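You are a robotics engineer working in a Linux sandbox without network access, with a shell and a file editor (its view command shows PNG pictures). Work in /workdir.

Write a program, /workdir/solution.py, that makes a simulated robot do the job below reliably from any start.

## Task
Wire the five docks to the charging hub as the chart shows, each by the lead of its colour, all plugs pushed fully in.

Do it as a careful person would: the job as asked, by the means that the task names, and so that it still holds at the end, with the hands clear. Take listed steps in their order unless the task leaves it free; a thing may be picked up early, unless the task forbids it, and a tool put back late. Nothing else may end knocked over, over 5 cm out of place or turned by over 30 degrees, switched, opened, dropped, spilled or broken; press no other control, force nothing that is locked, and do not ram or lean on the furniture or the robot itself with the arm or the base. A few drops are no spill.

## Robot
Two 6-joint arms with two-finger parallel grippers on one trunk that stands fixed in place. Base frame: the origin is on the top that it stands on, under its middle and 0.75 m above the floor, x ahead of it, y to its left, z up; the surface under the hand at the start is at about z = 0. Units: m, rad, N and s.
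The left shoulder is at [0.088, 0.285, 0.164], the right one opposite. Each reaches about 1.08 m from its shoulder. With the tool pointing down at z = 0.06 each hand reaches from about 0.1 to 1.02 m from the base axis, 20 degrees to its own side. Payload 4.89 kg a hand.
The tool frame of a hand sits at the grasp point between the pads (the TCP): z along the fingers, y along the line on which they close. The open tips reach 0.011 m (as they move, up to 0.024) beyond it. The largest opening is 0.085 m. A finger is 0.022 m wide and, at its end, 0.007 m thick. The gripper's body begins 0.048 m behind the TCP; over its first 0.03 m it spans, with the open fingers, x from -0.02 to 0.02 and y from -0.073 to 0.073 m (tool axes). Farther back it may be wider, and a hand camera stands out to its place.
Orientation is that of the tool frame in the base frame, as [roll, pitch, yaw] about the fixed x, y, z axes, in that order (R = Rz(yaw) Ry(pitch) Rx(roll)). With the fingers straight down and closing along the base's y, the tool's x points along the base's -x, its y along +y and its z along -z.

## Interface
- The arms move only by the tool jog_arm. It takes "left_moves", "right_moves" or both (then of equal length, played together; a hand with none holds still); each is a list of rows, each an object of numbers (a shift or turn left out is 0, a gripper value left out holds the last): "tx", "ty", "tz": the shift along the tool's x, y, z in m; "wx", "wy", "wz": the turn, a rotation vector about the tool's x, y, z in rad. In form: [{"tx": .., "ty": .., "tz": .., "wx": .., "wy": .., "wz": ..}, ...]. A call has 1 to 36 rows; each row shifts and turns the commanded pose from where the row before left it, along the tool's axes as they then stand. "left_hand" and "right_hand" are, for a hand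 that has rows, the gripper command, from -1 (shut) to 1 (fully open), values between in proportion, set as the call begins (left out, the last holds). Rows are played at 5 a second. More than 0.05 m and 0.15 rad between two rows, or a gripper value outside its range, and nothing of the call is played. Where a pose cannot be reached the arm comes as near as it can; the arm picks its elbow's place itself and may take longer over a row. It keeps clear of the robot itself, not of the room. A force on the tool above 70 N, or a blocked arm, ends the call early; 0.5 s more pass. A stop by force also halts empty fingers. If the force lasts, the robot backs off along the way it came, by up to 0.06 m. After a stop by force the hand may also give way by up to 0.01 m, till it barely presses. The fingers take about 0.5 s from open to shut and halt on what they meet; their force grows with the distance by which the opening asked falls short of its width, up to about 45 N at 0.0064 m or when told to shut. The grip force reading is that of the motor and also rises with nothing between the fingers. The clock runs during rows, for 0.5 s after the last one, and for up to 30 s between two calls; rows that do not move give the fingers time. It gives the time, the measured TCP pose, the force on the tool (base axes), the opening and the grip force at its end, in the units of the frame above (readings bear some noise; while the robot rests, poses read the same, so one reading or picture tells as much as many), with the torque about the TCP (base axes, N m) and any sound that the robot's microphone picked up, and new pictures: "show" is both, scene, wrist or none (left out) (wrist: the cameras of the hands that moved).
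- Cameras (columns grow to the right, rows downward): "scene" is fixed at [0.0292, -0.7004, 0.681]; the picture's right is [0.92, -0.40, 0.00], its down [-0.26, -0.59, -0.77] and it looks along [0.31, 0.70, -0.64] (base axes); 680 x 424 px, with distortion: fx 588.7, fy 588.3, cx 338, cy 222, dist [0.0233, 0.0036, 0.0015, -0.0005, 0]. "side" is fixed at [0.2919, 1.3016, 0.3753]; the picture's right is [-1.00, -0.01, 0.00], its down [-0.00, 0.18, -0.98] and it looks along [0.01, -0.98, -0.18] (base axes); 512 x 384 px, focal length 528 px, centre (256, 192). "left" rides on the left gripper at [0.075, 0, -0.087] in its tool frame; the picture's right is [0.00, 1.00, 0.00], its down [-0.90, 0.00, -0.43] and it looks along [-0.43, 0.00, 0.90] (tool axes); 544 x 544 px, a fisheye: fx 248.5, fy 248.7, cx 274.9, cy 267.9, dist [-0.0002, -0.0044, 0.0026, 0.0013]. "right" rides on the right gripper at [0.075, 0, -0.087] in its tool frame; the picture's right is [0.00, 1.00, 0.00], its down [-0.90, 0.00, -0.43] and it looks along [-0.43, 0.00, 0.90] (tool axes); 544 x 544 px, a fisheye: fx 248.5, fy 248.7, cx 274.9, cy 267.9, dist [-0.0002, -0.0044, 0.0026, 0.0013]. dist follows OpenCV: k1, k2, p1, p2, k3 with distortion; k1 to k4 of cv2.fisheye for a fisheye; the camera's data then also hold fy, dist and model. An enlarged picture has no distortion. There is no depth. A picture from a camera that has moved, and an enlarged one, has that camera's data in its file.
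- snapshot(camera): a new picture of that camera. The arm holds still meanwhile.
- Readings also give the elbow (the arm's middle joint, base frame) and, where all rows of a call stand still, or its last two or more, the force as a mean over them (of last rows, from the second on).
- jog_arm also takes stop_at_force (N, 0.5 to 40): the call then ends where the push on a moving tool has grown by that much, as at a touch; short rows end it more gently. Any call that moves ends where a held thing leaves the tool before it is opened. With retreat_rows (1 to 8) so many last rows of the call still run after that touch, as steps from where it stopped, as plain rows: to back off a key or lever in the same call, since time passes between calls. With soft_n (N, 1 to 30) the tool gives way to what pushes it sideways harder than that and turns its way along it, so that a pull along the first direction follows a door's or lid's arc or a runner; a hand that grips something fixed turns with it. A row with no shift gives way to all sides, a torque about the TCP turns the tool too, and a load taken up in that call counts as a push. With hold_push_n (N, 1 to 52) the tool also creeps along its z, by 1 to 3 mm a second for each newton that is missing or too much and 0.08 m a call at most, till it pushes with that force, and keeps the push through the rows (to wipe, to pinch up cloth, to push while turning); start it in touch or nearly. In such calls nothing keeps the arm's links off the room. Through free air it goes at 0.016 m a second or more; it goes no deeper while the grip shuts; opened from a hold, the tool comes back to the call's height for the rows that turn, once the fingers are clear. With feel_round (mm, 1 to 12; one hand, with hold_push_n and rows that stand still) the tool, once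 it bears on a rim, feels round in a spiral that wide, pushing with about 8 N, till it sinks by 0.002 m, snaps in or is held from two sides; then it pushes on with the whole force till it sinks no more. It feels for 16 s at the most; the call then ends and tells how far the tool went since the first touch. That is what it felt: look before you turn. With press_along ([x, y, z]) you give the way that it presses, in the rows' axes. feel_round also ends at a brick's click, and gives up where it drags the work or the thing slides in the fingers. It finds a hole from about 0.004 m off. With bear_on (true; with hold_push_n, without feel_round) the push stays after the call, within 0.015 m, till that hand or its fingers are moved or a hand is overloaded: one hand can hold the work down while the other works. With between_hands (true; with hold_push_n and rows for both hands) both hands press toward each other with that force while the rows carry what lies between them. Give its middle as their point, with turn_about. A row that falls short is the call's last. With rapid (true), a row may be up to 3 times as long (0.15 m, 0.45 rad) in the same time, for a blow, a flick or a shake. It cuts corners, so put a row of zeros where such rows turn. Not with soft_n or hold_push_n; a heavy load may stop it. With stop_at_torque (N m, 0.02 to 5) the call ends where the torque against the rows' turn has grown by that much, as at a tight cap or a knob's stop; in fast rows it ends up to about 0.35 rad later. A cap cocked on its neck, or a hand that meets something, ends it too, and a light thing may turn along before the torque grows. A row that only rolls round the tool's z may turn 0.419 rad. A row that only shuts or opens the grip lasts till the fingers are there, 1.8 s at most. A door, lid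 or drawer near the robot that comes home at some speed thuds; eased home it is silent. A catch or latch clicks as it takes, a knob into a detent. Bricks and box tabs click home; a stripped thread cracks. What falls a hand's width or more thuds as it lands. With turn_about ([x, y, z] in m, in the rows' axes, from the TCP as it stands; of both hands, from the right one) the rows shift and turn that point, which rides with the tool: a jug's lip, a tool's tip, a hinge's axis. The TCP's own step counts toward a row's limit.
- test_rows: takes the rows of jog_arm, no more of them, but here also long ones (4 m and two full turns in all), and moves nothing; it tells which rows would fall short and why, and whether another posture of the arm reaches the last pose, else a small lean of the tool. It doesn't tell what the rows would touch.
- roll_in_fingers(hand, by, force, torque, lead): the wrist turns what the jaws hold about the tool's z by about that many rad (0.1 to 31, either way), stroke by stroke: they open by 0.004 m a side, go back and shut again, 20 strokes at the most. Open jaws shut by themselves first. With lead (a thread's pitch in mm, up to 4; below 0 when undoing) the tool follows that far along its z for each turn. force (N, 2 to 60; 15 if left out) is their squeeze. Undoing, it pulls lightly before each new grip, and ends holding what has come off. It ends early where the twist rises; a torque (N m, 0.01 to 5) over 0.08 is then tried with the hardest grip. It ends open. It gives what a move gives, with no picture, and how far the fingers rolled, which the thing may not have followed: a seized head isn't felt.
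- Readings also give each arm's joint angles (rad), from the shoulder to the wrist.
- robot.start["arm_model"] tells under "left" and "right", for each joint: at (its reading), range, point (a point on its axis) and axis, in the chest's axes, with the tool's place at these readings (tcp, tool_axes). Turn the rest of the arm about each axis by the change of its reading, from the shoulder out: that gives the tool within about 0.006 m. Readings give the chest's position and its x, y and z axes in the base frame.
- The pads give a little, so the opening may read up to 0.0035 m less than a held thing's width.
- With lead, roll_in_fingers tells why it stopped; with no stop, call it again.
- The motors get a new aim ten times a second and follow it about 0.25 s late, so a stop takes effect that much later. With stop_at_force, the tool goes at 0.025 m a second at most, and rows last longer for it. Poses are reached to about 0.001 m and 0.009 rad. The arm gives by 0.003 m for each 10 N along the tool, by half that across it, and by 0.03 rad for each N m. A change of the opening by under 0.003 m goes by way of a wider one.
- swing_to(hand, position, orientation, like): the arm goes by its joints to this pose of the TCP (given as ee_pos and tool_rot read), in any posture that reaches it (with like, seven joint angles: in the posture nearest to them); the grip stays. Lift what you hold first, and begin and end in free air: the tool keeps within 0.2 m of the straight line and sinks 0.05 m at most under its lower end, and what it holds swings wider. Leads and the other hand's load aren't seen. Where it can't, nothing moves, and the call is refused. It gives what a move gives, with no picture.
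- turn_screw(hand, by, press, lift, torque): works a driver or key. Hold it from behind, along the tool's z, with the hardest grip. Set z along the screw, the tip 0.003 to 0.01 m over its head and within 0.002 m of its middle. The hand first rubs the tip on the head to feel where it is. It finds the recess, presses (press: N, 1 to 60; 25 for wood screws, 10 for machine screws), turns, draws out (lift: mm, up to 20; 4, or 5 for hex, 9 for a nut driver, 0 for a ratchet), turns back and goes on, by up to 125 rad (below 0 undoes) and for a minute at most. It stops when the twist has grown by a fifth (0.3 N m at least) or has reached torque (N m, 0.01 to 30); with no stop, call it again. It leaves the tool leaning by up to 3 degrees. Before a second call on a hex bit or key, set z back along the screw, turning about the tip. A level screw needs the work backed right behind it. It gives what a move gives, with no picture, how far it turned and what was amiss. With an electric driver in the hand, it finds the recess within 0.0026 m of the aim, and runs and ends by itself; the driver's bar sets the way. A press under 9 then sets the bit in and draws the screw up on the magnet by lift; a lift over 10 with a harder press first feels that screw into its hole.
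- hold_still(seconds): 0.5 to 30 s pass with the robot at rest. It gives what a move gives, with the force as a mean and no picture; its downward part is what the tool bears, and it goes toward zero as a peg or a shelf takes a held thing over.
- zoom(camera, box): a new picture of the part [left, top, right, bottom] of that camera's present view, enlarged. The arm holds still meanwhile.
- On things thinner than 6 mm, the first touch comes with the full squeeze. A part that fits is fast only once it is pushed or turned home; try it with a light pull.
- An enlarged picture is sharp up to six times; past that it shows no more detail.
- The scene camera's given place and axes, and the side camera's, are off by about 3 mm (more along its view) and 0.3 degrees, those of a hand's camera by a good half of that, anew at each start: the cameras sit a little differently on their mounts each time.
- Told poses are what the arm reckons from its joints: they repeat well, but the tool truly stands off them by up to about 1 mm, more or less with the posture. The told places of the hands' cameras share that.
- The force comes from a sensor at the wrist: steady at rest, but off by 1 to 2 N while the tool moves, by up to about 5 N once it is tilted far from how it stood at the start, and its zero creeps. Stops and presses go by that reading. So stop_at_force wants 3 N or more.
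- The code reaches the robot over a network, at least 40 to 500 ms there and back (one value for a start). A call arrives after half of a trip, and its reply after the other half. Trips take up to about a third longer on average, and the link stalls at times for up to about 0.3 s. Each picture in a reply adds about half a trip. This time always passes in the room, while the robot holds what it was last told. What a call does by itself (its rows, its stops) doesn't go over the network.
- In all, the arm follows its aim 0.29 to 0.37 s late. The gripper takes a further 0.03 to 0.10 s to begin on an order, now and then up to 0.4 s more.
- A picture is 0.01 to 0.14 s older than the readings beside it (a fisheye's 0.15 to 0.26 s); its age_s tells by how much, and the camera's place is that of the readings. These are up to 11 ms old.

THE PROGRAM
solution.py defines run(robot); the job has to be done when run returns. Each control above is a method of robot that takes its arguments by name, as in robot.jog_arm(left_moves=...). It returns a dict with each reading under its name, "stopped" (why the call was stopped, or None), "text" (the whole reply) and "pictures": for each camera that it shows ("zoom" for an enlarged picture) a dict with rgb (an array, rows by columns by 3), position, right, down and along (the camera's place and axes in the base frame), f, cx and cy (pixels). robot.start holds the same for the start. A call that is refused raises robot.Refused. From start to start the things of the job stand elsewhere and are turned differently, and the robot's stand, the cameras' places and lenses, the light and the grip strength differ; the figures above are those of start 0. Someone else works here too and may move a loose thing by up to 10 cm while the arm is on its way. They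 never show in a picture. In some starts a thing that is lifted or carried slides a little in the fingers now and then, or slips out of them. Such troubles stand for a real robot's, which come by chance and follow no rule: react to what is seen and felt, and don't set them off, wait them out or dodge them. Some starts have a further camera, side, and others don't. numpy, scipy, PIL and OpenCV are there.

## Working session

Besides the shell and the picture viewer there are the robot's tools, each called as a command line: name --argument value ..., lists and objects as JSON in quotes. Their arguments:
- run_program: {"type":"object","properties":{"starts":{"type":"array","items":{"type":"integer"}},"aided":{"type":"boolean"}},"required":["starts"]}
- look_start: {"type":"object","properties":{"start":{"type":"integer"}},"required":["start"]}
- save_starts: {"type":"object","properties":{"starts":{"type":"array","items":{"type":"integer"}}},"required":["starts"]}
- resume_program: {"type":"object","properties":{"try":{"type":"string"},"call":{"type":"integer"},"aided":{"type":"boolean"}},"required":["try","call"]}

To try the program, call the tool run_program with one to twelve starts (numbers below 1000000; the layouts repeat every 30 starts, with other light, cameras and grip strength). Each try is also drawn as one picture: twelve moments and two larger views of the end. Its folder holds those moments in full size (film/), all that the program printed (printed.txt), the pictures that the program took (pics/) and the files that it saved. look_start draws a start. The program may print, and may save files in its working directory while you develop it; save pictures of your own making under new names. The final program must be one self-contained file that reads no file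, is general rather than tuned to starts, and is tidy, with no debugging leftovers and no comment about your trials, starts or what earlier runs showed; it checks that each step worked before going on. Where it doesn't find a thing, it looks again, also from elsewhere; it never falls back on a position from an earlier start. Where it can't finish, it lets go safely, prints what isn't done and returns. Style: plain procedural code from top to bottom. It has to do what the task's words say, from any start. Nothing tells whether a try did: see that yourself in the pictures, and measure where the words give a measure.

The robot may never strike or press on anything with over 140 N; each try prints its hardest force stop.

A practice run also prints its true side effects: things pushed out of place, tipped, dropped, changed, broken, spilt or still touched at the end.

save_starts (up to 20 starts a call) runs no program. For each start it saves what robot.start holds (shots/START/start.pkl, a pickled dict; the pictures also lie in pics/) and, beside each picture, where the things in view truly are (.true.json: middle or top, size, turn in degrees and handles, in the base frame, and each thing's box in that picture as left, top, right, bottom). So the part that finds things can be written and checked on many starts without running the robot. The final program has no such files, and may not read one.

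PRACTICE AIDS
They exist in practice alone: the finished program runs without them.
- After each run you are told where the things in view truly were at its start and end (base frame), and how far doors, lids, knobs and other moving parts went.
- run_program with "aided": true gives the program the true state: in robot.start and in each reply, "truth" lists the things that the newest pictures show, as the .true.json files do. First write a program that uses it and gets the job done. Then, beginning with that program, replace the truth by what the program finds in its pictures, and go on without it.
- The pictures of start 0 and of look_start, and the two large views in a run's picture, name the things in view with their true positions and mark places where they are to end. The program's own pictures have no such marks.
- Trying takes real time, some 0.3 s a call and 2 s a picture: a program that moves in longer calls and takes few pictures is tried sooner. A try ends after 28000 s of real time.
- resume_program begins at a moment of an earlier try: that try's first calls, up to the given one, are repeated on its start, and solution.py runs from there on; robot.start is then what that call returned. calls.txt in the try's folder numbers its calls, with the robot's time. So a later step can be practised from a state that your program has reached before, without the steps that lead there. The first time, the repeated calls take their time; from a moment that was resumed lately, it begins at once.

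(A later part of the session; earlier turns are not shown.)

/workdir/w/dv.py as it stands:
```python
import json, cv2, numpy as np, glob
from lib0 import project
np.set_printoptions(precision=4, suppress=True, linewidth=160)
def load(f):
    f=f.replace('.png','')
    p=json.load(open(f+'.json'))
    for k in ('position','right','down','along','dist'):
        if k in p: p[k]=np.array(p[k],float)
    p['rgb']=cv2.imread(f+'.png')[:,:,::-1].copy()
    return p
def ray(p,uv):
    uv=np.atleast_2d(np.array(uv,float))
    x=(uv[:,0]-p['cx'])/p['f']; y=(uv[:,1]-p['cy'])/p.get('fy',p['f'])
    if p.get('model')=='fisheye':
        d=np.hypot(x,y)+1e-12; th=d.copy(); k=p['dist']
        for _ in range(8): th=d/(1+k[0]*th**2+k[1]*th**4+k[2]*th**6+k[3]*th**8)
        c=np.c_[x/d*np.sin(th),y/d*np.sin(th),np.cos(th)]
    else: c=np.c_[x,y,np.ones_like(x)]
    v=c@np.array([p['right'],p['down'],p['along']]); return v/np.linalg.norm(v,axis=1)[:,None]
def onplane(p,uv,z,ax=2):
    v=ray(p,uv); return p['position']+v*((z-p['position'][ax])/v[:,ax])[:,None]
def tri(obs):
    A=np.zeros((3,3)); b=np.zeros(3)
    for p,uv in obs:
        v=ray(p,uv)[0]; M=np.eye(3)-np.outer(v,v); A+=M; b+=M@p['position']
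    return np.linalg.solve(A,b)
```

View /workdir/w/m.png

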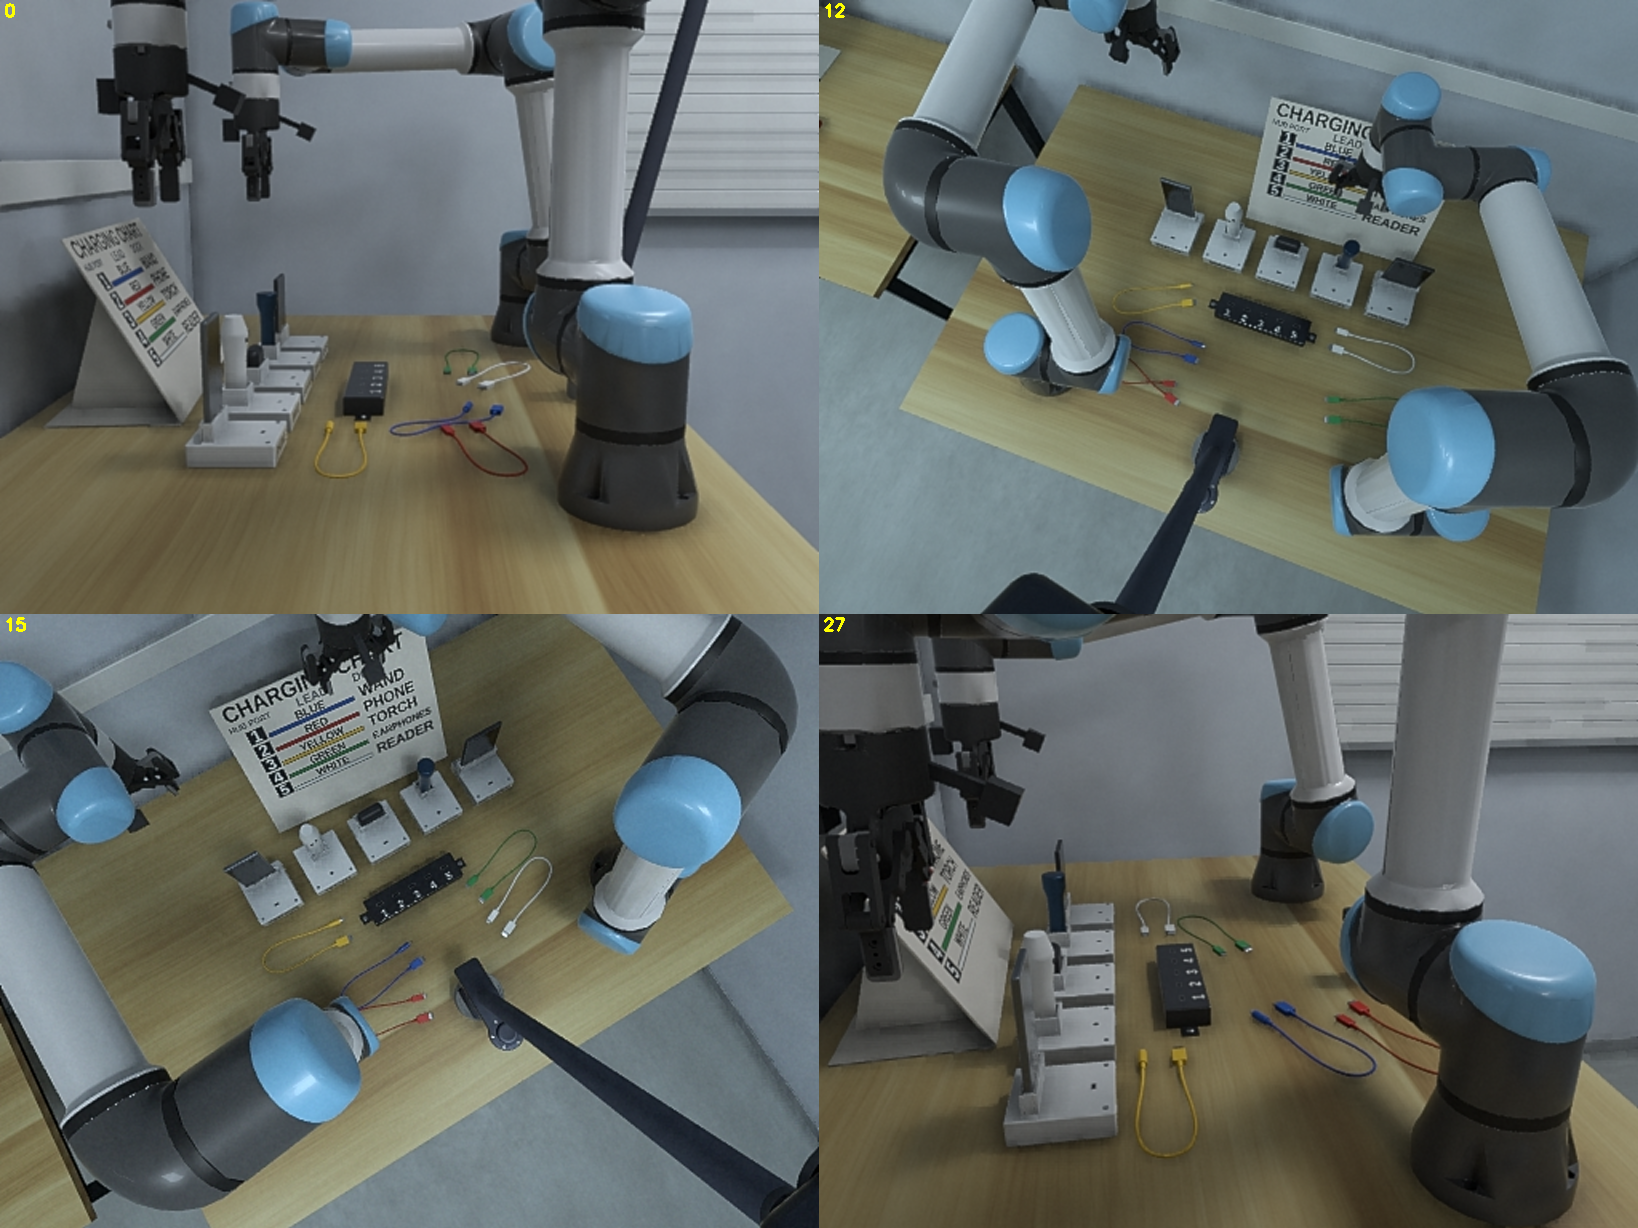

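```bash
cd /workdir/w; python3 -c "
from dv import *
L=lambda i,c: load(f'../shots/{i}/pics/000_{c}')
s12=L(12,'side'); s15=L(15,'side'); s24=L(24,'scene'); s20=L(20,'scene'); s0=L(0,'side'); s13=L(13,'scene'); s14=L(14,'scene')
k=1.6
print('bracket front top', tri([(s12,((1226-819)/k,417/k)),(s15,(463/k,(962-614)/k)),(s24,(1168-680,188))]))
print('pole foot', tri([(s12,((1218-819)/k,447/k)),(s15,(486/k,(998-614)/k)),(s24,(1222-680,186))]))
print('base disc', onplane(s24,[(1177-680,232),(1237-680,236)],0.02), onplane(s20,[(493,690-424),(555,690-424)],0.02))
print('pole', onplane(s24,[(1222-680,186),(1305-680,10)],0,1), onplane(s0,[(632/k,260/k),(695/k,10/k)],0,1))
print('phone',onplane(s0,[(205/k,315/k),(218/k,315/k),(187/k,467/k),(277/k,467/k)],0.305,1))
print('reader',onplane(s0,[(276/k,275/k)],-0.23,1))
print('chart',onplane(s0,[(62/k,238/k),(180/k,420/k),(47/k,425/k)],0.1,1))
print('chart15',onplane(s15,[(279/k,(831-614)/k),(447/k,(757-614)/k)],0.0), onplane(s15,[(209/k,(709-614)/k)],0.25))
print('base',onplane(s0,[(560/k,497/k),(698/k,497/k),(575/k,400/k),(687/k,400/k),(635/k,285/k)],0.42,1))
print('table',onplane(s12,[((1079-819)/k,84/k),((900-819)/k,408/k),((1588-819)/k,237/k)],0.0))
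"
```

```text
bracket front top [0.0775 0.001  0.1095]
pole foot [0.0013 0.0021 0.1081]
base disc [[ 0.0504  0.0076  0.02  ]
 [-0.0428  0.0375  0.02  ]] [[ 0.0786  0.0217  0.02  ]
 [-0.0206  0.0494  0.02  ]]
pole [[-0.0157  0.      0.0998]
 [-0.0676  0.      0.3799]] [[-0.041   0.      0.2149]
 [-0.1161  0.      0.5846]]
phone [[ 0.5471  0.305   0.1853]
 [ 0.5314  0.305   0.1853]
 [ 0.5779  0.305  -0.0075]
 [ 0.4656  0.305  -0.0071]]
reader [[ 0.5503 -0.23    0.1582]]
chart [[ 0.7998  0.1     0.258 ]
 [ 0.6437  0.1    -0.0127]
 [ 0.8427  0.1    -0.021 ]]
chart15 [[ 0.5461  0.1886  0.    ]
 [ 0.5054 -0.2297  0.    ]] [[0.7033 0.1749 0.25  ]]
base [[ 0.1334  0.42    0.0032]
 [-0.0185  0.42    0.0038]
 [ 0.1208  0.42    0.1143]
 [ 0.      0.42    0.1146]
 [ 0.062   0.42    0.2402]]
table [[ 0.799   0.7001  0.    ]
 [-0.1454  0.6957  0.    ]
 [ 0.7984 -0.6954  0.    ]]
```

```bash
cd /workdir/w; cat > kin.py <<'E'
import numpy as np
UP=np.array([0,0,1.])
SIDE={'left':1,'right':-1}
def ori(psi,th):
    h=np.array([np.cos(psi),np.sin(psi),0]); x=h*np.cos(th)+UP*np.sin(th); z=h*np.sin(th)-UP*np.cos(th)
    return np.c_[x,np.cross(z,x),z]
def posture(hand,p,R):
    s=SIDE[hand]; B=np.array([0.06,0.42*s,0.164])
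    W=p-0.242*R[:,2]; v=W-B; rho=np.hypot(v[0],v[1])
    if rho<0.15: return None
    head=np.arctan2(v[1],v[0])+s*np.arcsin(0.134/rho)
    h=np.array([np.cos(head),np.sin(head),0]); n=s*np.cross(h,UP)
    u=s*np.cross(n,R[:,2]); lean=np.linalg.norm(u); u=u/lean
    W1=W-0.1*u-0.134*n; r,z=(W1-B)@h,W1[2]-B[2]; D=np.hypot(r,z)
    if not 0.12<D<0.81: return None
    bend=np.pi-np.arccos((0.425**2+0.392**2-D*D)/(2*0.425*0.392))
    lift=np.arctan2(r,z)-np.arccos((0.425**2+D*D-0.392**2)/(2*0.425*D))
    E=B+0.425*(h*np.sin(lift)+UP*np.cos(lift))
    q7=s*np.arctan2(u@R[:,1],-u@R[:,0])*-1
    q6=np.arccos(-n@R[:,2])
    q5=lift+bend+np.arctan2(u[2],u@h)
    return dict(q=np.array([-s*head,lift,bend,q5,q6,q7]),B=B,E=E,W1=W1,W=W,n=n,u=u)
E
python3 -c "
from kin import *
from scipy.spatial.transform import Rotation as Rot
np.set_printoptions(precision=3,suppress=True)
def t(h,p,e,q): 
    R=Rot.from_euler('xyz',e).as_matrix() if len(e)==3 else ori(*np.radians(e))
    a=posture(h,np.array(p),R); print(a['q'],q,a['E'])
t('left',[0.569, 0.3872, 0.3359],[3.142,0,3.142],[-0.201, 0.002, 1.597, 1.599, 1.571, -0.201])
t('right',[0.551, -0.1065, 0.3172],[3.142,0,3.142],[0.337, 0.178, 1.452, 1.632, 1.571, 0.337])
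t('left',[0.3677, 0.1915, 0.0235],[-3.14, -0.955, -1.536],[-0.356, 0.18, 2.695, 2.457, 0.684, 1.049])
t('right',[0.3606, -0.1497, 0.2004],[-3.14, -1.285, 1.571],[-0.332, -0.264, 2.466, 1.363, 0.436, 0.682])
t('left',[0.35,0,0.1],[180,-35],[0.92, 0.243, 2.271, 2.916, 2.044, 0.822])
"
```

```text
[-0.202  0.001  1.598  1.599  1.571 -0.201] [-0.201, 0.002, 1.597, 1.599, 1.571, -0.201] [0.06  0.42  0.589]
[0.336 0.179 1.451 1.629 1.57  0.336] [0.337, 0.178, 1.452, 1.632, 1.571, 0.337] [ 0.131 -0.395  0.582]
[-0.357  0.18   2.695  2.457  2.457  1.049] [-0.356, 0.18, 2.695, 2.457, 0.684, 1.049] [0.131 0.447 0.582]
[-0.331 -0.265  2.466  1.363  2.706  0.684] [-0.332, -0.264, 2.466, 1.363, 0.436, 0.682] [-0.045 -0.384  0.574]
[0.92  0.245 2.268 2.914 1.097 0.822] [0.92, 0.243, 2.271, 2.916, 2.044, 0.822] [0.123 0.338 0.576]
```

```bash
cd /workdir/w; sed -i 's/q6=np.arccos(-n@R\[:,2\])/q6=np.arccos(n@R[:,2])/' kin.py; cat >> kin.py <<'E'
def beads(a,b,r,n):
    return np.c_[np.linspace(a,b,n),np.full(n,r)]
HAND=np.vstack([beads([0,0,-0.115],[0,0,-0.29],0.042,7),beads([0,-0.045,-0.055],[0,0.045,-0.055],0.022,4),
   beads([0,-0.03,-0.09],[0,0.03,-0.09],0.025,3),
   beads([0.04,0,-0.122],[0.068,0,-0.105],0.008,3),[[0.08,0,-0.098,0.021]],
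   beads([-0.045,-0.01,-0.094],[-0.045,0.01,-0.094],0.014,2)])
def body(hand,p,R):
    a=posture(hand,p,R)
    if a is None: return None
    B,E,W1,W,n,u=(a[k] for k in ('B','E','W1','W','n','u'))
    tool=np.c_[p+HAND[:,:3]@R.T,HAND[:,3]]
    wrist=np.vstack([beads(W1-0.02*n,W1+0.134*n,0.047,4),beads(W-0.12*u,W,0.045,4)])
    fore=beads(E,W1,0.045,9)
    upper=np.vstack([beads(B+0.138*n,E+0.138*n,0.057,9),beads(B,B+0.15*n,0.065,4),beads(B-0.164*UP,B,0.07,4),beads(E,E+0.15*n,0.062,3)])
    return a['q'],tool,wrist,fore,upper
POST=np.vstack([beads([0,0,0.1],[-0.15,0,0.75],0.022,22),[[0,0,0.02,0.052]],beads([-0.04,0,0.09],[0.06,0,0.09],0.032,5)])
def gap(a,b):
    return (np.linalg.norm(a[:,None,:3]-b[None,:,:3],axis=2)-a[:,None,3]-b[None,:,3]).min()
def boxgap(a,boxes):
    d=np.maximum(np.maximum(boxes[None,:,0]-a[:,None,:3],a[:,None,:3]-boxes[None,:,1]),0)
    return (np.linalg.norm(d,axis=2)-a[:,None,3]).min()
def boxes(hx,hy,plugs=True):
    L=[[[hx-0.036,hy-0.125,0],[hx+0.023,hy+0.125,0.03]],[[hx+0.088,hy-0.32,0],[hx+0.2,hy+0.32,0.033]],[[hx+0.15,hy-0.32,0],[hx+0.2,hy+0.32,0.19]],[[hx+0.24,hy-0.3,0],[1,hy+0.3,0.15]],[[hx+0.3,hy-0.3,0],[1,hy+0.3,0.28]]]
    if plugs: L.append([[hx-0.01,hy-0.09,0],[hx+0.11,hy+0.09,0.085]])
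    return np.array(L)
def margin(hand,p,R,bx):
    b=body(hand,p,R)
    if b is None: return -1
    q,tool,wrist,fore,upper=b
    if q[2]>2.84 or abs(q[5])>3.0 or not 0.3<q[4]<2.84 or q[3]>4.7: return -1
    m=np.vstack([tool,wrist,fore])
    return min(gap(np.vstack([tool,wrist]),upper)-0.015,gap(m,POST)-0.01,boxgap(m,bx),(np.vstack([wrist,tool[:7]])@[0,0,1,-1]).min()-0.01,gap(tool[2:],fore)-0.01 if 0 else 1,gap(tool[7:],fore)-0.01)
E
cat > fmap.py <<'E'
from kin import *
import cv2
img=np.full((900,1700,3),255,np.uint8)
for k,(hx,hy) in enumerate([(0.376,0),(0.326,0)]):
  bx=boxes(hx,hy)
  def px(x,y): return (int(425+k*850-y*1000),int(700-x*1400))
  for b in bx[:2]: cv2.rectangle(img,px(*b[0,:2]),px(*b[1,:2]),(0,0,0),1)
  for x in np.arange(0.04,0.45,0.04):
    for y in np.arange(-0.4,0.41,0.05):
      if x>hx-0.06 and abs(y)<0.15 or x>hx+0.06: continue
      c=px(x,y)
      for psi in np.radians(np.arange(0,360,15)):
        R=ori(psi,np.radians(55)); p=np.array([x,y,0.0235])-0.017*np.array([np.cos(psi),np.sin(psi),0])
        for hand,col,r0,r1 in (('left',(0,0,255),3,12),('right',(255,0,0),13,22)):
          if min(margin(hand,p+UP*dz,R,bx) for dz in (0,0.08))>0.005:
            v=np.array([-np.sin(psi),-np.cos(psi)])
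            cv2.line(img,tuple((c+v*r0).astype(int)),tuple((c+v*r1).astype(int)),col,2)
cv2.imwrite('m.png',img)
E
time python3 fmap.py
```

```text
real	0m6.504s
user	0m6.546s
sys	0m0.020s
```

View /workdir/w/m.png

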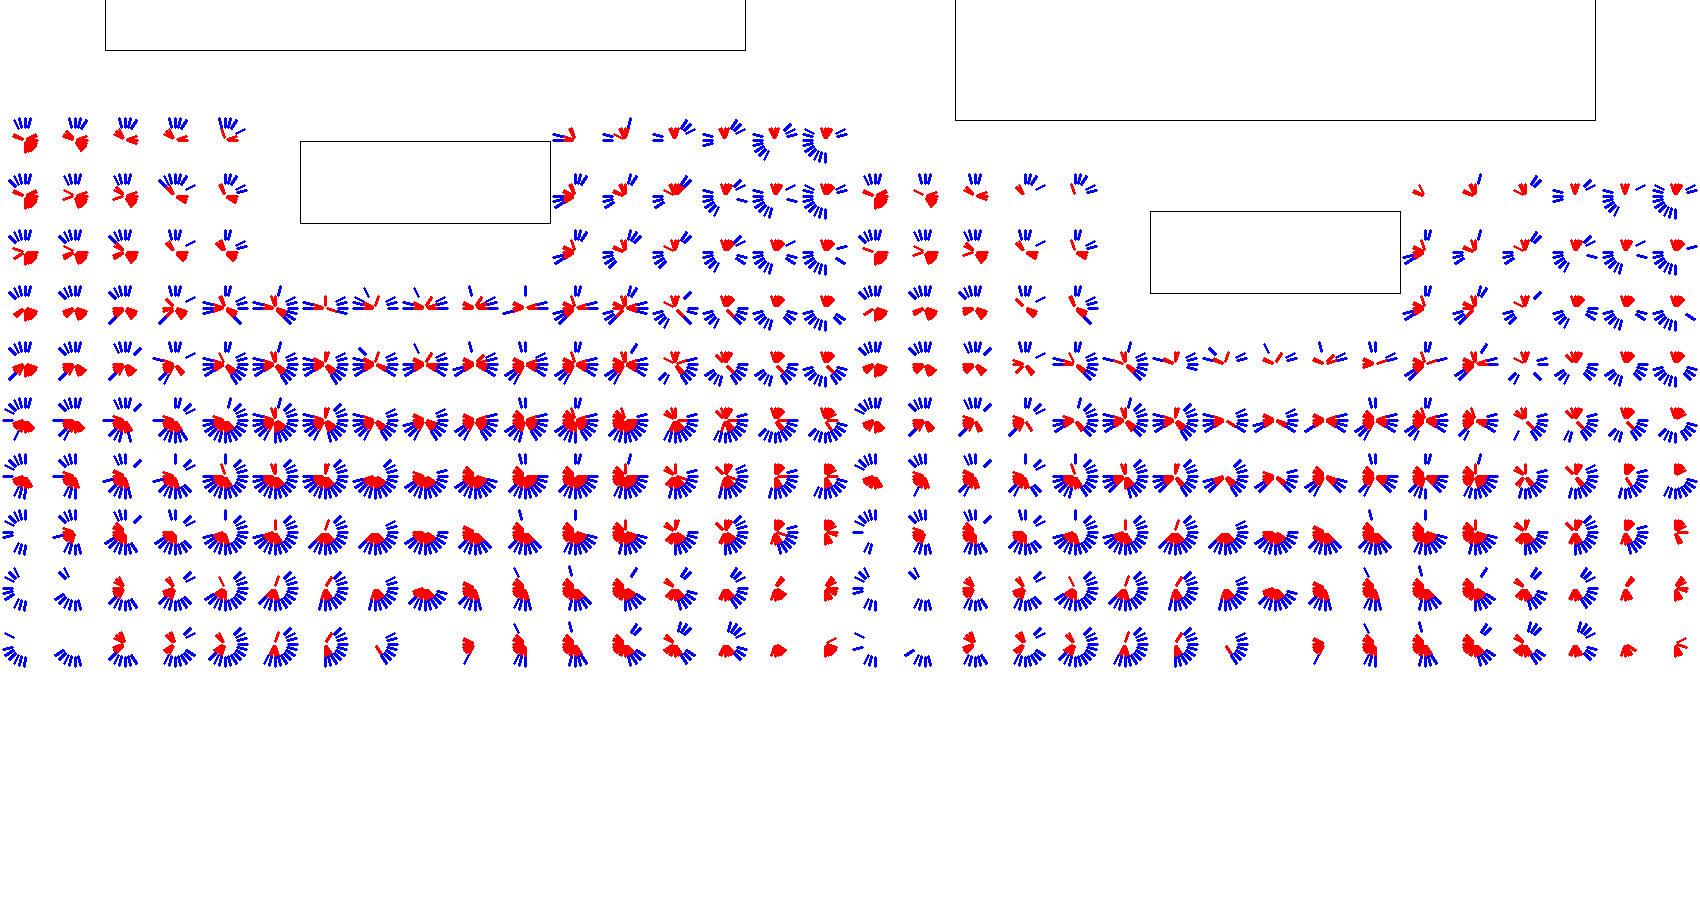

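```bash
mkdir -p /workdir/src; cd /workdir/src; cat > 10_head.py <<'E'
"""Wires five docks to a charging hub as the chart shows.

The sockets face upward and the plugs lie flat, so each plug is taken with the hand leaning over
its cable, swung tip-down and felt into its socket. A plug that cannot be taken like that is first
laid down elsewhere.

A pose is [x, y, z, roll, tilt, yaw]. Yaw is the heading of the hand's camera side, tilt leans the
fingers toward that side, and roll = tilt = 0 has them straight down.
"""
import cv2
import numpy as np
from scipy import ndimage
from scipy.optimize import least_squares, linear_sum_assignment, minimize
from scipy.spatial.transform import Rotation

UP = np.array([0.0, 0.0, 1.0])
SIDE = {"left": 1, "right": -1}
OTHER = {"left": "right", "right": "left"}

# Sizes of the parts.
DECK = 0.030
PORT_PITCH = 0.040
BODY = 0.025
PLUGS = {
    "wide": {"width": 0.017, "thick": 0.009, "tip": 0.009, "tip width": 0.012},
    "flat": {"width": 0.013, "thick": 0.008, "tip": 0.0065, "tip width": 0.0084},
    "round": {"width": 0.011, "thick": 0.011, "tip": 0.010, "tip width": 0.0045},
}
LEAD_LENGTH = 0.37

FINGER_REACH = 0.024
GRASP_TILT = np.radians(55)
CAMERA_DOWN = np.radians(25.5)

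world = {}


class Trouble(Exception):
    """A step did not work; the caller looks again."""


E
cat > 20_geom.py <<'E'
# ---------------------------------------------------------------- geometry and clearance

def unit(v):
    return np.asarray(v, float) / np.linalg.norm(v)


def heading(yaw):
    return np.array([np.cos(yaw), np.sin(yaw), 0.0])


def wrap(angle):
    return (angle + np.pi) % (2 * np.pi) - np.pi


def make_pose(place, tilt, yaw, roll=0.0):
    return np.array([*place, roll, tilt, yaw], float)


def axes_of(pose):
    return Rotation.from_euler("xyz", [np.pi + pose[3], -pose[4], pose[5]]).as_matrix()


def measured(hand):
    roll, pitch, yaw = world["reply"][hand + "_tool_rot"]
    return make_pose(world["reply"][hand + "_ee_pos"], -pitch, yaw, wrap(roll - np.pi))


def beads(start, end, radius, count):
    """A row of spheres [x, y, z, radius] that stands for a link."""
    share = np.linspace(0, 1, count)[:, None]
    return np.c_[(1 - share) * start + share * end, np.full(count, radius)]


HAND_BEADS = np.vstack([
    beads([0, 0, -0.115], [0, 0, -0.29], 0.042, 7),
    beads([0, -0.045, -0.055], [0, 0.045, -0.055], 0.022, 4),
    beads([0, -0.03, -0.09], [0, 0.03, -0.09], 0.025, 3),
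    beads([0.04, 0, -0.122], [0.068, 0, -0.105], 0.008, 3),
    beads([-0.045, -0.01, -0.094], [-0.045, 0.01, -0.094], 0.014, 2),
    [[0.08, 0, -0.098, 0.021]],
])
FINGER_BEADS = np.vstack([beads([0, y, -0.025], [0, y, 0.011], 0.012, 3) for y in (-0.018, 0.018)])
POST_BEADS = np.vstack([
    beads([0, 0, 0.1], [-0.15, 0, 0.75], 0.022, 22),
    beads([-0.04, 0, 0.09], [0.06, 0, 0.09], 0.032, 5),
    [[0, 0, 0.02, 0.052]],
])


def arm_shape(hand, pose):
    """The last joint's angle and the arm's spheres at this pose, or None if it is out of range."""
    side, shoulder, axes = SIDE[hand], world["shoulder"][hand], axes_of(pose)
    wrist = pose[:3] - 0.242 * axes[:, 2]
    out = wrist - shoulder
    if np.hypot(out[0], out[1]) < 0.17:
        return None
    ahead = heading(np.arctan2(out[1], out[0]) + side * np.arcsin(0.134 / np.hypot(out[0], out[1])))
    inward = side * np.array([ahead[1], -ahead[0], 0.0])
    if abs(inward @ axes[:, 2]) > 0.95:
        return None
    link = side * unit(np.cross(inward, axes[:, 2]))
    knuckle = wrist - 0.1 * link - 0.134 * inward
    span = np.linalg.norm(knuckle - shoulder)
    if not 0.135 < span < 0.795:
        return None
    lift = (np.arctan2((knuckle - shoulder) @ ahead, knuckle[2] - shoulder[2])
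            - np.arccos((0.425 ** 2 + span ** 2 - 0.392 ** 2) / (2 * 0.425 * span)))
    elbow = shoulder + 0.425 * (ahead * np.sin(lift) + UP * np.cos(lift))
    return {
        "twist": -side * np.arctan2(link @ axes[:, 1], -link @ axes[:, 0]),
        "fingers": np.c_[pose[:3] + FINGER_BEADS[:, :3] @ axes.T, FINGER_BEADS[:, 3]],
        "hand": np.c_[pose[:3] + HAND_BEADS[:, :3] @ axes.T, HAND_BEADS[:, 3]],
        "wrist": np.vstack([beads(knuckle - 0.02 * inward, knuckle + 0.134 * inward, 0.047, 4),
                            beads(wrist - 0.12 * link, wrist, 0.045, 4)]),
        "forearm": beads(elbow, knuckle, 0.045, 9),
        "upper": np.vstack([beads(shoulder + 0.138 * inward, elbow + 0.138 * inward, 0.057, 9),
                            beads(shoulder, shoulder + 0.15 * inward, 0.065, 4),
                            beads(shoulder * [1, 1, 0], shoulder, 0.07, 4),
                            beads(elbow, elbow + 0.15 * inward, 0.062, 3)]),
    }


def bead_gap(some, others):
    apart = np.linalg.norm(some[:, None, :3] - others[None, :, :3], axis=2)
    return (apart - some[:, None, 3] - others[None, :, 3]).min()


def to_station(points):
    """Base coordinates to the hub's: origin under its middle port, x toward the docks."""
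    return (np.asarray(points) - world["origin"]) @ world["axes"]


def from_station(points):
    return np.asarray(points) @ world["axes"].T + world["origin"]


def box_gap(spheres, boxes):
    local = to_station(spheres[:, :3])[:, None]
    outside = np.maximum(np.maximum(boxes[None, :, 0] - local, local - boxes[None, :, 1]), 0)
    return (np.linalg.norm(outside, axis=2) - spheres[:, None, 3]).min()


def clearance(hand, pose, at_socket=False, idle=None):
    """How far the arm stays from all that it must not touch, and the last joint's angle.

    At a socket the hand may come close to the seated plugs and their cables.
    """
    shape = arm_shape(hand, pose)
    if shape is None or abs(shape["twist"]) > 2.98:
        return -1.0, 0.0
    front = np.vstack([shape["fingers"], shape["hand"], shape["wrist"]])
    moving = np.vstack([front, shape["forearm"]])
    bulky = np.vstack([shape["hand"][:7], shape["wrist"]])
    gaps = [bead_gap(front, shape["upper"]) - 0.015,
            bead_gap(shape["hand"][7:], shape["forearm"]) - 0.01,
            bead_gap(moving, POST_BEADS) - 0.008,
            (bulky[:, 2] - bulky[:, 3]).min() - 0.01,
            (shape["hand"][:, 2] - shape["hand"][:, 3]).min() - 0.005]
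    if idle is not None:
        gaps.append(bead_gap(moving, idle) - 0.03)
    if at_socket:
        gaps.append(box_gap(moving[len(FINGER_BEADS):], world["fixtures"]))
    else:
        gaps.append(box_gap(moving, np.array([*world["fixtures"], *world["wiring"]])))
    return min(gaps), shape["twist"]


def idle_beads(hand, pose=None):
    shape = arm_shape(hand, world["aim"][hand] if pose is None else pose)
    return np.vstack([shape[part] for part in ("fingers", "hand", "wrist", "forearm", "upper")])


def park_pose(hand):
    return make_pose([0.42, 0.56 * SIDE[hand], 0.36], 0.0, np.pi)


def reachable(hand, *poses, at_socket=False):
    idle = idle_beads(OTHER[hand], park_pose(OTHER[hand]))
    return all(clearance(hand, pose, at_socket, idle)[0] > 0 for pose in poses)


def leg_length(start, end):
    """The least number of rows for a straight leg."""
    return max(np.linalg.norm(end[:3] - start[:3]) / 0.048, np.linalg.norm(end[3:] - start[3:]) / 0.125)


def path_is_clear(hand, path, at_socket=False):
    """Whether the straight legs are free; the arm may leave a tight place in which it stands."""
    idle = idle_beads(OTHER[hand])
    first, twist = clearance(hand, path[0], at_socket, idle)
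    for start, end in zip(path, path[1:]):
        for pose in np.linspace(start, end, int(1.5 * leg_length(start, end)) + 2)[1:]:
            gap, turned = clearance(hand, pose, at_socket, idle)
            near_start = np.linalg.norm(pose[:3] - path[0][:3]) < 0.1
            if gap < (min(first - 0.004, 0) if near_start else 0) or abs(turned - twist) > 1.5:
                return False
            twist = turned
    return True


def raised(pose, height):
    return np.r_[pose[:2], max(pose[2], height), pose[3:]]


def find_path(hand, start, goal, height=0.0):
    """Poses from start to goal: up to at least the height, across, and down. None if there is no way."""
    turn = wrap(goal[5] - start[5])
    for top in (height, *(h for h in (0.14, 0.26, 0.36, 0.46) if h > height)):
        for by_way_of in (None, [0.30, 0.0], [0.36, 0.18 * SIDE[hand]], [0.26, -0.12 * SIDE[hand]]):
            for whole_turn in (turn, turn - np.sign(turn) * 2 * np.pi):
                end = np.r_[goal[:5], start[5] + whole_turn]
                across = [raised(start, top), raised(end, top)]
                if by_way_of is not None:
                    across[1:1] = [make_pose([*by_way_of, pose[2]], 0.0, pose[5]) for pose in across]
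                path = [start, *across, end]
                if path_is_clear(hand, path):
                    return path[1:]
    return None


E
cat > 30_move.py <<'E'
# ---------------------------------------------------------------- moving

def call(name, **arguments):
    """Runs a control of the robot and notes its readings and sounds."""
    reply = getattr(world["robot"], name)(**arguments)
    if "left_ee_pos" in reply:
        world["reply"] = reply
    for line in reply["text"].splitlines():
        if line.startswith("heard"):
            world["sounds"] += [sound for sound in ("snap", "pop") if sound in line]
    return reply


def row_between(start, end):
    before, after = axes_of(start), axes_of(end)
    shift = before.T @ (end[:3] - start[:3])
    turn = Rotation.from_matrix(before.T @ after).as_rotvec()
    return dict(zip(("tx", "ty", "tz", "wx", "wy", "wz"), map(float, [*shift, *turn])))


def jog(hand, rows, **options):
    reply = call("jog_arm", **{hand + "_moves": rows}, **options)
    if reply["stopped"] or "hold_push_n" in options:
        world["aim"][hand] = measured(hand)
    return reply


def follow(hand, path, pace=1.0, **options):
    """Moves through the poses on straight legs. Returns why the robot stopped early, or None.

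    A pace under 1 is slower and eases each leg in and out, so that a hanging lead stays calm.
    """
    poses = [world["aim"][hand]]
    for end in path:
        start = poses[-1]
        end = np.r_[end[:5], start[5] + wrap(end[5] - start[5])] if len(path) == 1 else end
        count = int(np.ceil(leg_length(start, end) / pace - 1e-6))
        share = np.linspace(0, 1, count + 1)[1:]
        if pace < 0.6 and "stop_at_force" not in options:
            share = (1 - np.cos(np.pi * share)) / 2
        poses += [start + s * (end - start) for s in share]
    for first in range(0, len(poses) - 1, 36):
        part = poses[first:first + 37]
        world["aim"][hand] = part[-1]
        stopped = jog(hand, [row_between(a, b) for a, b in zip(part, part[1:])], **options)["stopped"]
        if stopped:
            return stopped
    if np.linalg.norm(measured(hand)[:3] - world["aim"][hand][:3]) > 0.004:
        world["aim"][hand] = measured(hand)
        return "the hand fell short"
    return None


def shift(hand, offset, pace=1.0, **options):
    return follow(hand, [world["aim"][hand] + np.r_[offset, 0, 0, 0]], pace, **options)


def travel(hand, goal, height=0.0, pace=1.0):
    """Takes the hand to a pose by a free way, with the other arm parked."""
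    idle = OTHER[hand]
    for mover, end, floor in ((idle, park_pose(idle), 0.0), (hand, goal, height)):
        start = world["aim"][mover]
        if np.linalg.norm(np.r_[end[:5] - start[:5], wrap(end[5] - start[5])]) < 1e-4:
            continue
        path = find_path(mover, start, end, floor)
        if path is None:
            raise Trouble(f"no free way for the {mover} hand")
        stopped = follow(mover, path, pace if mover == hand else 1.0)
        if stopped:
            raise Trouble(f"the {mover} hand did not arrive: {stopped}")


def set_fingers(hand, opening):
    """Opens or shuts the fingers and returns the width that they read."""
    jog(hand, [{}] * 2, **{hand + "_hand": float(np.clip(2 * opening / 0.085 - 1, -1, 1))})
    return world["reply"][hand + "_grip_width"]


E
cat > 40_cam.py <<'E'
# ---------------------------------------------------------------- cameras

def mounted(hand):
    """Place and axes (rows: right, down, along) of the hand's camera in the tool frame, as corrected."""
    place, axes = world["mount"][hand]
    error = world["camera error"][hand]
    return place + error[:3] @ axes, Rotation.from_rotvec(error[3:]).as_matrix() @ axes


def as_view(hand, picture):
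    return {**picture, "hand": hand, "told": (np.array(picture["position"], float), np.array(
        [picture["right"], picture["down"], picture["along"]], float))}


def eye(view):
    place, axes = view["told"]
    error = world["camera error"][view["hand"]]
    return place + error[:3] @ axes, Rotation.from_rotvec(error[3:]).as_matrix() @ axes


def project(view, points):
    place, axes = eye(view)
    local = (np.asarray(points, float) - place) @ axes.T
    x, y, z = local[..., 0], local[..., 1], local[..., 2]
    if view.get("model") == "fisheye":
        radius = np.hypot(x, y) + 1e-9
        angle = np.arctan2(radius, z)
        scale = angle * np.polyval([*view["dist"][::-1], 1], angle ** 2) / radius
    else:
        scale = 1 / np.maximum(z, 1e-6)
    return np.stack([view["cx"] + view["f"] * x * scale,
                     view["cy"] + view.get("fy", view["f"]) * y * scale], axis=-1)


def sight_line(view, point):
    place = eye(view)[0]
    return place, unit(point - place)


def at_height(view, point, height):
    """Where the line of sight through a point crosses another height."""
    place, way = sight_line(view, point)
    return place + way * (height - place[2]) / way[2]


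def sample(view, points, image=None):
    pixels = project(view, points).astype(np.float32)
    image = view["rgb"] if image is None else image
    return cv2.remap(image.astype(np.float32), pixels[..., 0], pixels[..., 1], cv2.INTER_LINEAR)


def grid(middle, down, right, size, step):
    """The points of a flat patch, rows along down and columns along right."""
    rows, columns = (np.arange(-round(s / step / 2), round(s / step / 2) + 1) * step for s in size)
    return middle + rows[:, None, None] * np.asarray(down) + columns[None, :, None] * np.asarray(right)


def grid_point(points, row, column):
    return points[0, 0] + row * (points[1, 0] - points[0, 0]) + column * (points[0, 1] - points[0, 0])


def snapshot(hand):
    return as_view(hand, call("snapshot", camera=hand)["pictures"][hand])


def zoom(hand, middle, radius):
    """An enlarged picture of the ball of this radius round a point."""
    pose, (place, axes) = measured(hand), world["mount"][hand]
    tool = axes_of(pose)
    now = {**world["lens"][hand], "hand": hand, "told": (pose[:3] + tool @ place, axes @ tool.T)}
    half = max(45.0, now["f"] * radius / np.linalg.norm(middle - now["told"][0]))
    rows, columns = world["lens"][hand]["rgb"].shape[:2]
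    u, v = np.clip(project(now, middle), half, [columns - half, rows - half])
    box = [int(round(edge)) for edge in (u - half, v - half, u + half, v + half)]
    return as_view(hand, call("zoom", camera=hand, box=box)["pictures"]["zoom"])


def camera_pose(hand, place, tilt, yaw):
    """The pose that puts the hand's camera at a place."""
    pose = make_pose(place, tilt, yaw)
    pose[:3] -= axes_of(pose) @ mounted(hand)[0]
    return pose


E
cat > 80_init.py <<'E'
# ---------------------------------------------------------------- the job

def set_up(robot):
    start = robot.start
    world.clear()
    world.update({"robot": robot, "reply": start, "sounds": [], "aim": {}, "shoulder": {}, "mount": {},
                  "lens": {}, "camera error": {}, "origin": np.zeros(3), "axes": np.eye(3), "wiring": [],
                  "fixtures": np.array([[[0.0, -1.0, 0.0], [1.0, 1.0, 0.2]]])})
    for hand in SIDE:
        pose = world["aim"][hand] = measured(hand)
        view = as_view(hand, start["pictures"][hand]) if hand in start["pictures"] else snapshot(hand)
        tool = axes_of(pose)
        world["lens"][hand] = view
        world["mount"][hand] = (tool.T @ (view["told"][0] - pose[:3]), view["told"][1] @ tool)
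        world["camera error"][hand] = np.zeros(6)
        world["shoulder"][hand] = np.add(start["chest position"], start["arm_model"][hand]["point"][0])


E
cat > ../w/dbg.py <<'E'
import time, pickle, json
np.set_printoptions(precision=4, suppress=True, linewidth=200)
_call = call
DBG = {"n": 0, "truth": {}, "t0": time.time()}
def call(name, **arguments):
    r = _call(name, **arguments)
    DBG["n"] += 1
    for t in r.get("truth") or []:
        DBG["truth"][t["name"]] = t
    if r.get("truth") and r.get("pictures"):
        with open("truth.jsonl", "a") as f:
            f.write(json.dumps({"n": DBG["n"], "truth": r["truth"]}) + "\n")
    ex = [l[:110] for l in r["text"].split("\n") if l and not l.startswith(("left_", "right_", "chest", "clock", "left j", "right j"))]
    hand = next((h for h in SIDE if h + "_moves" in arguments), None)
    if hand:
        m = measured(hand)
        print(f"  [{DBG['n']}] t={r['clock']} {hand} n={len(arguments[hand+'_moves'])} {m[:3]} {np.degrees(m[3:]).round(1)} F={r[hand+'_force']} w={r[hand+'_grip_width']}", {k: v for k, v in arguments.items() if not k.endswith("moves") and k != "press_along"} or "", ex or "")
    else:
        print(f"  [{DBG['n']}] {name} {arguments}", ex or "")
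    return r
E
cat > ../build.sh <<'E'
#!/bin/bash
# usage: build.sh [extra files appended after the sources]
cd /workdir; cat src/*.py "$@" > solution.py; python3 -m py_compile solution.py && cp solution.py w/sol.py; wc -l solution.py
E
chmod +x ../build.sh; cat > ../w/exp1.py <<'E'
def run(robot):
    set_up(robot)
    print(world['mount'])
    travel('right', camera_pose('right',[0.33,0,0.42],0.0,np.pi))
    snapshot('right')
    travel('right', camera_pose('right',[0.30,-0.14,0.36],np.radians(15),np.pi))
    snapshot('right')
    travel('right', camera_pose('right',[0.33,0.0,0.30],np.radians(-55),np.pi))
    snapshot('right')
    zoom('right',np.array([0.68,0,0.12]),0.25)
    travel('left', camera_pose('left',[0.30,0.14,0.36],np.radians(15),np.pi))
    snapshot('left')
E
cd ..; ./build.sh w/dbg.py w/exp1.py
```

```text
433 solution.py
```

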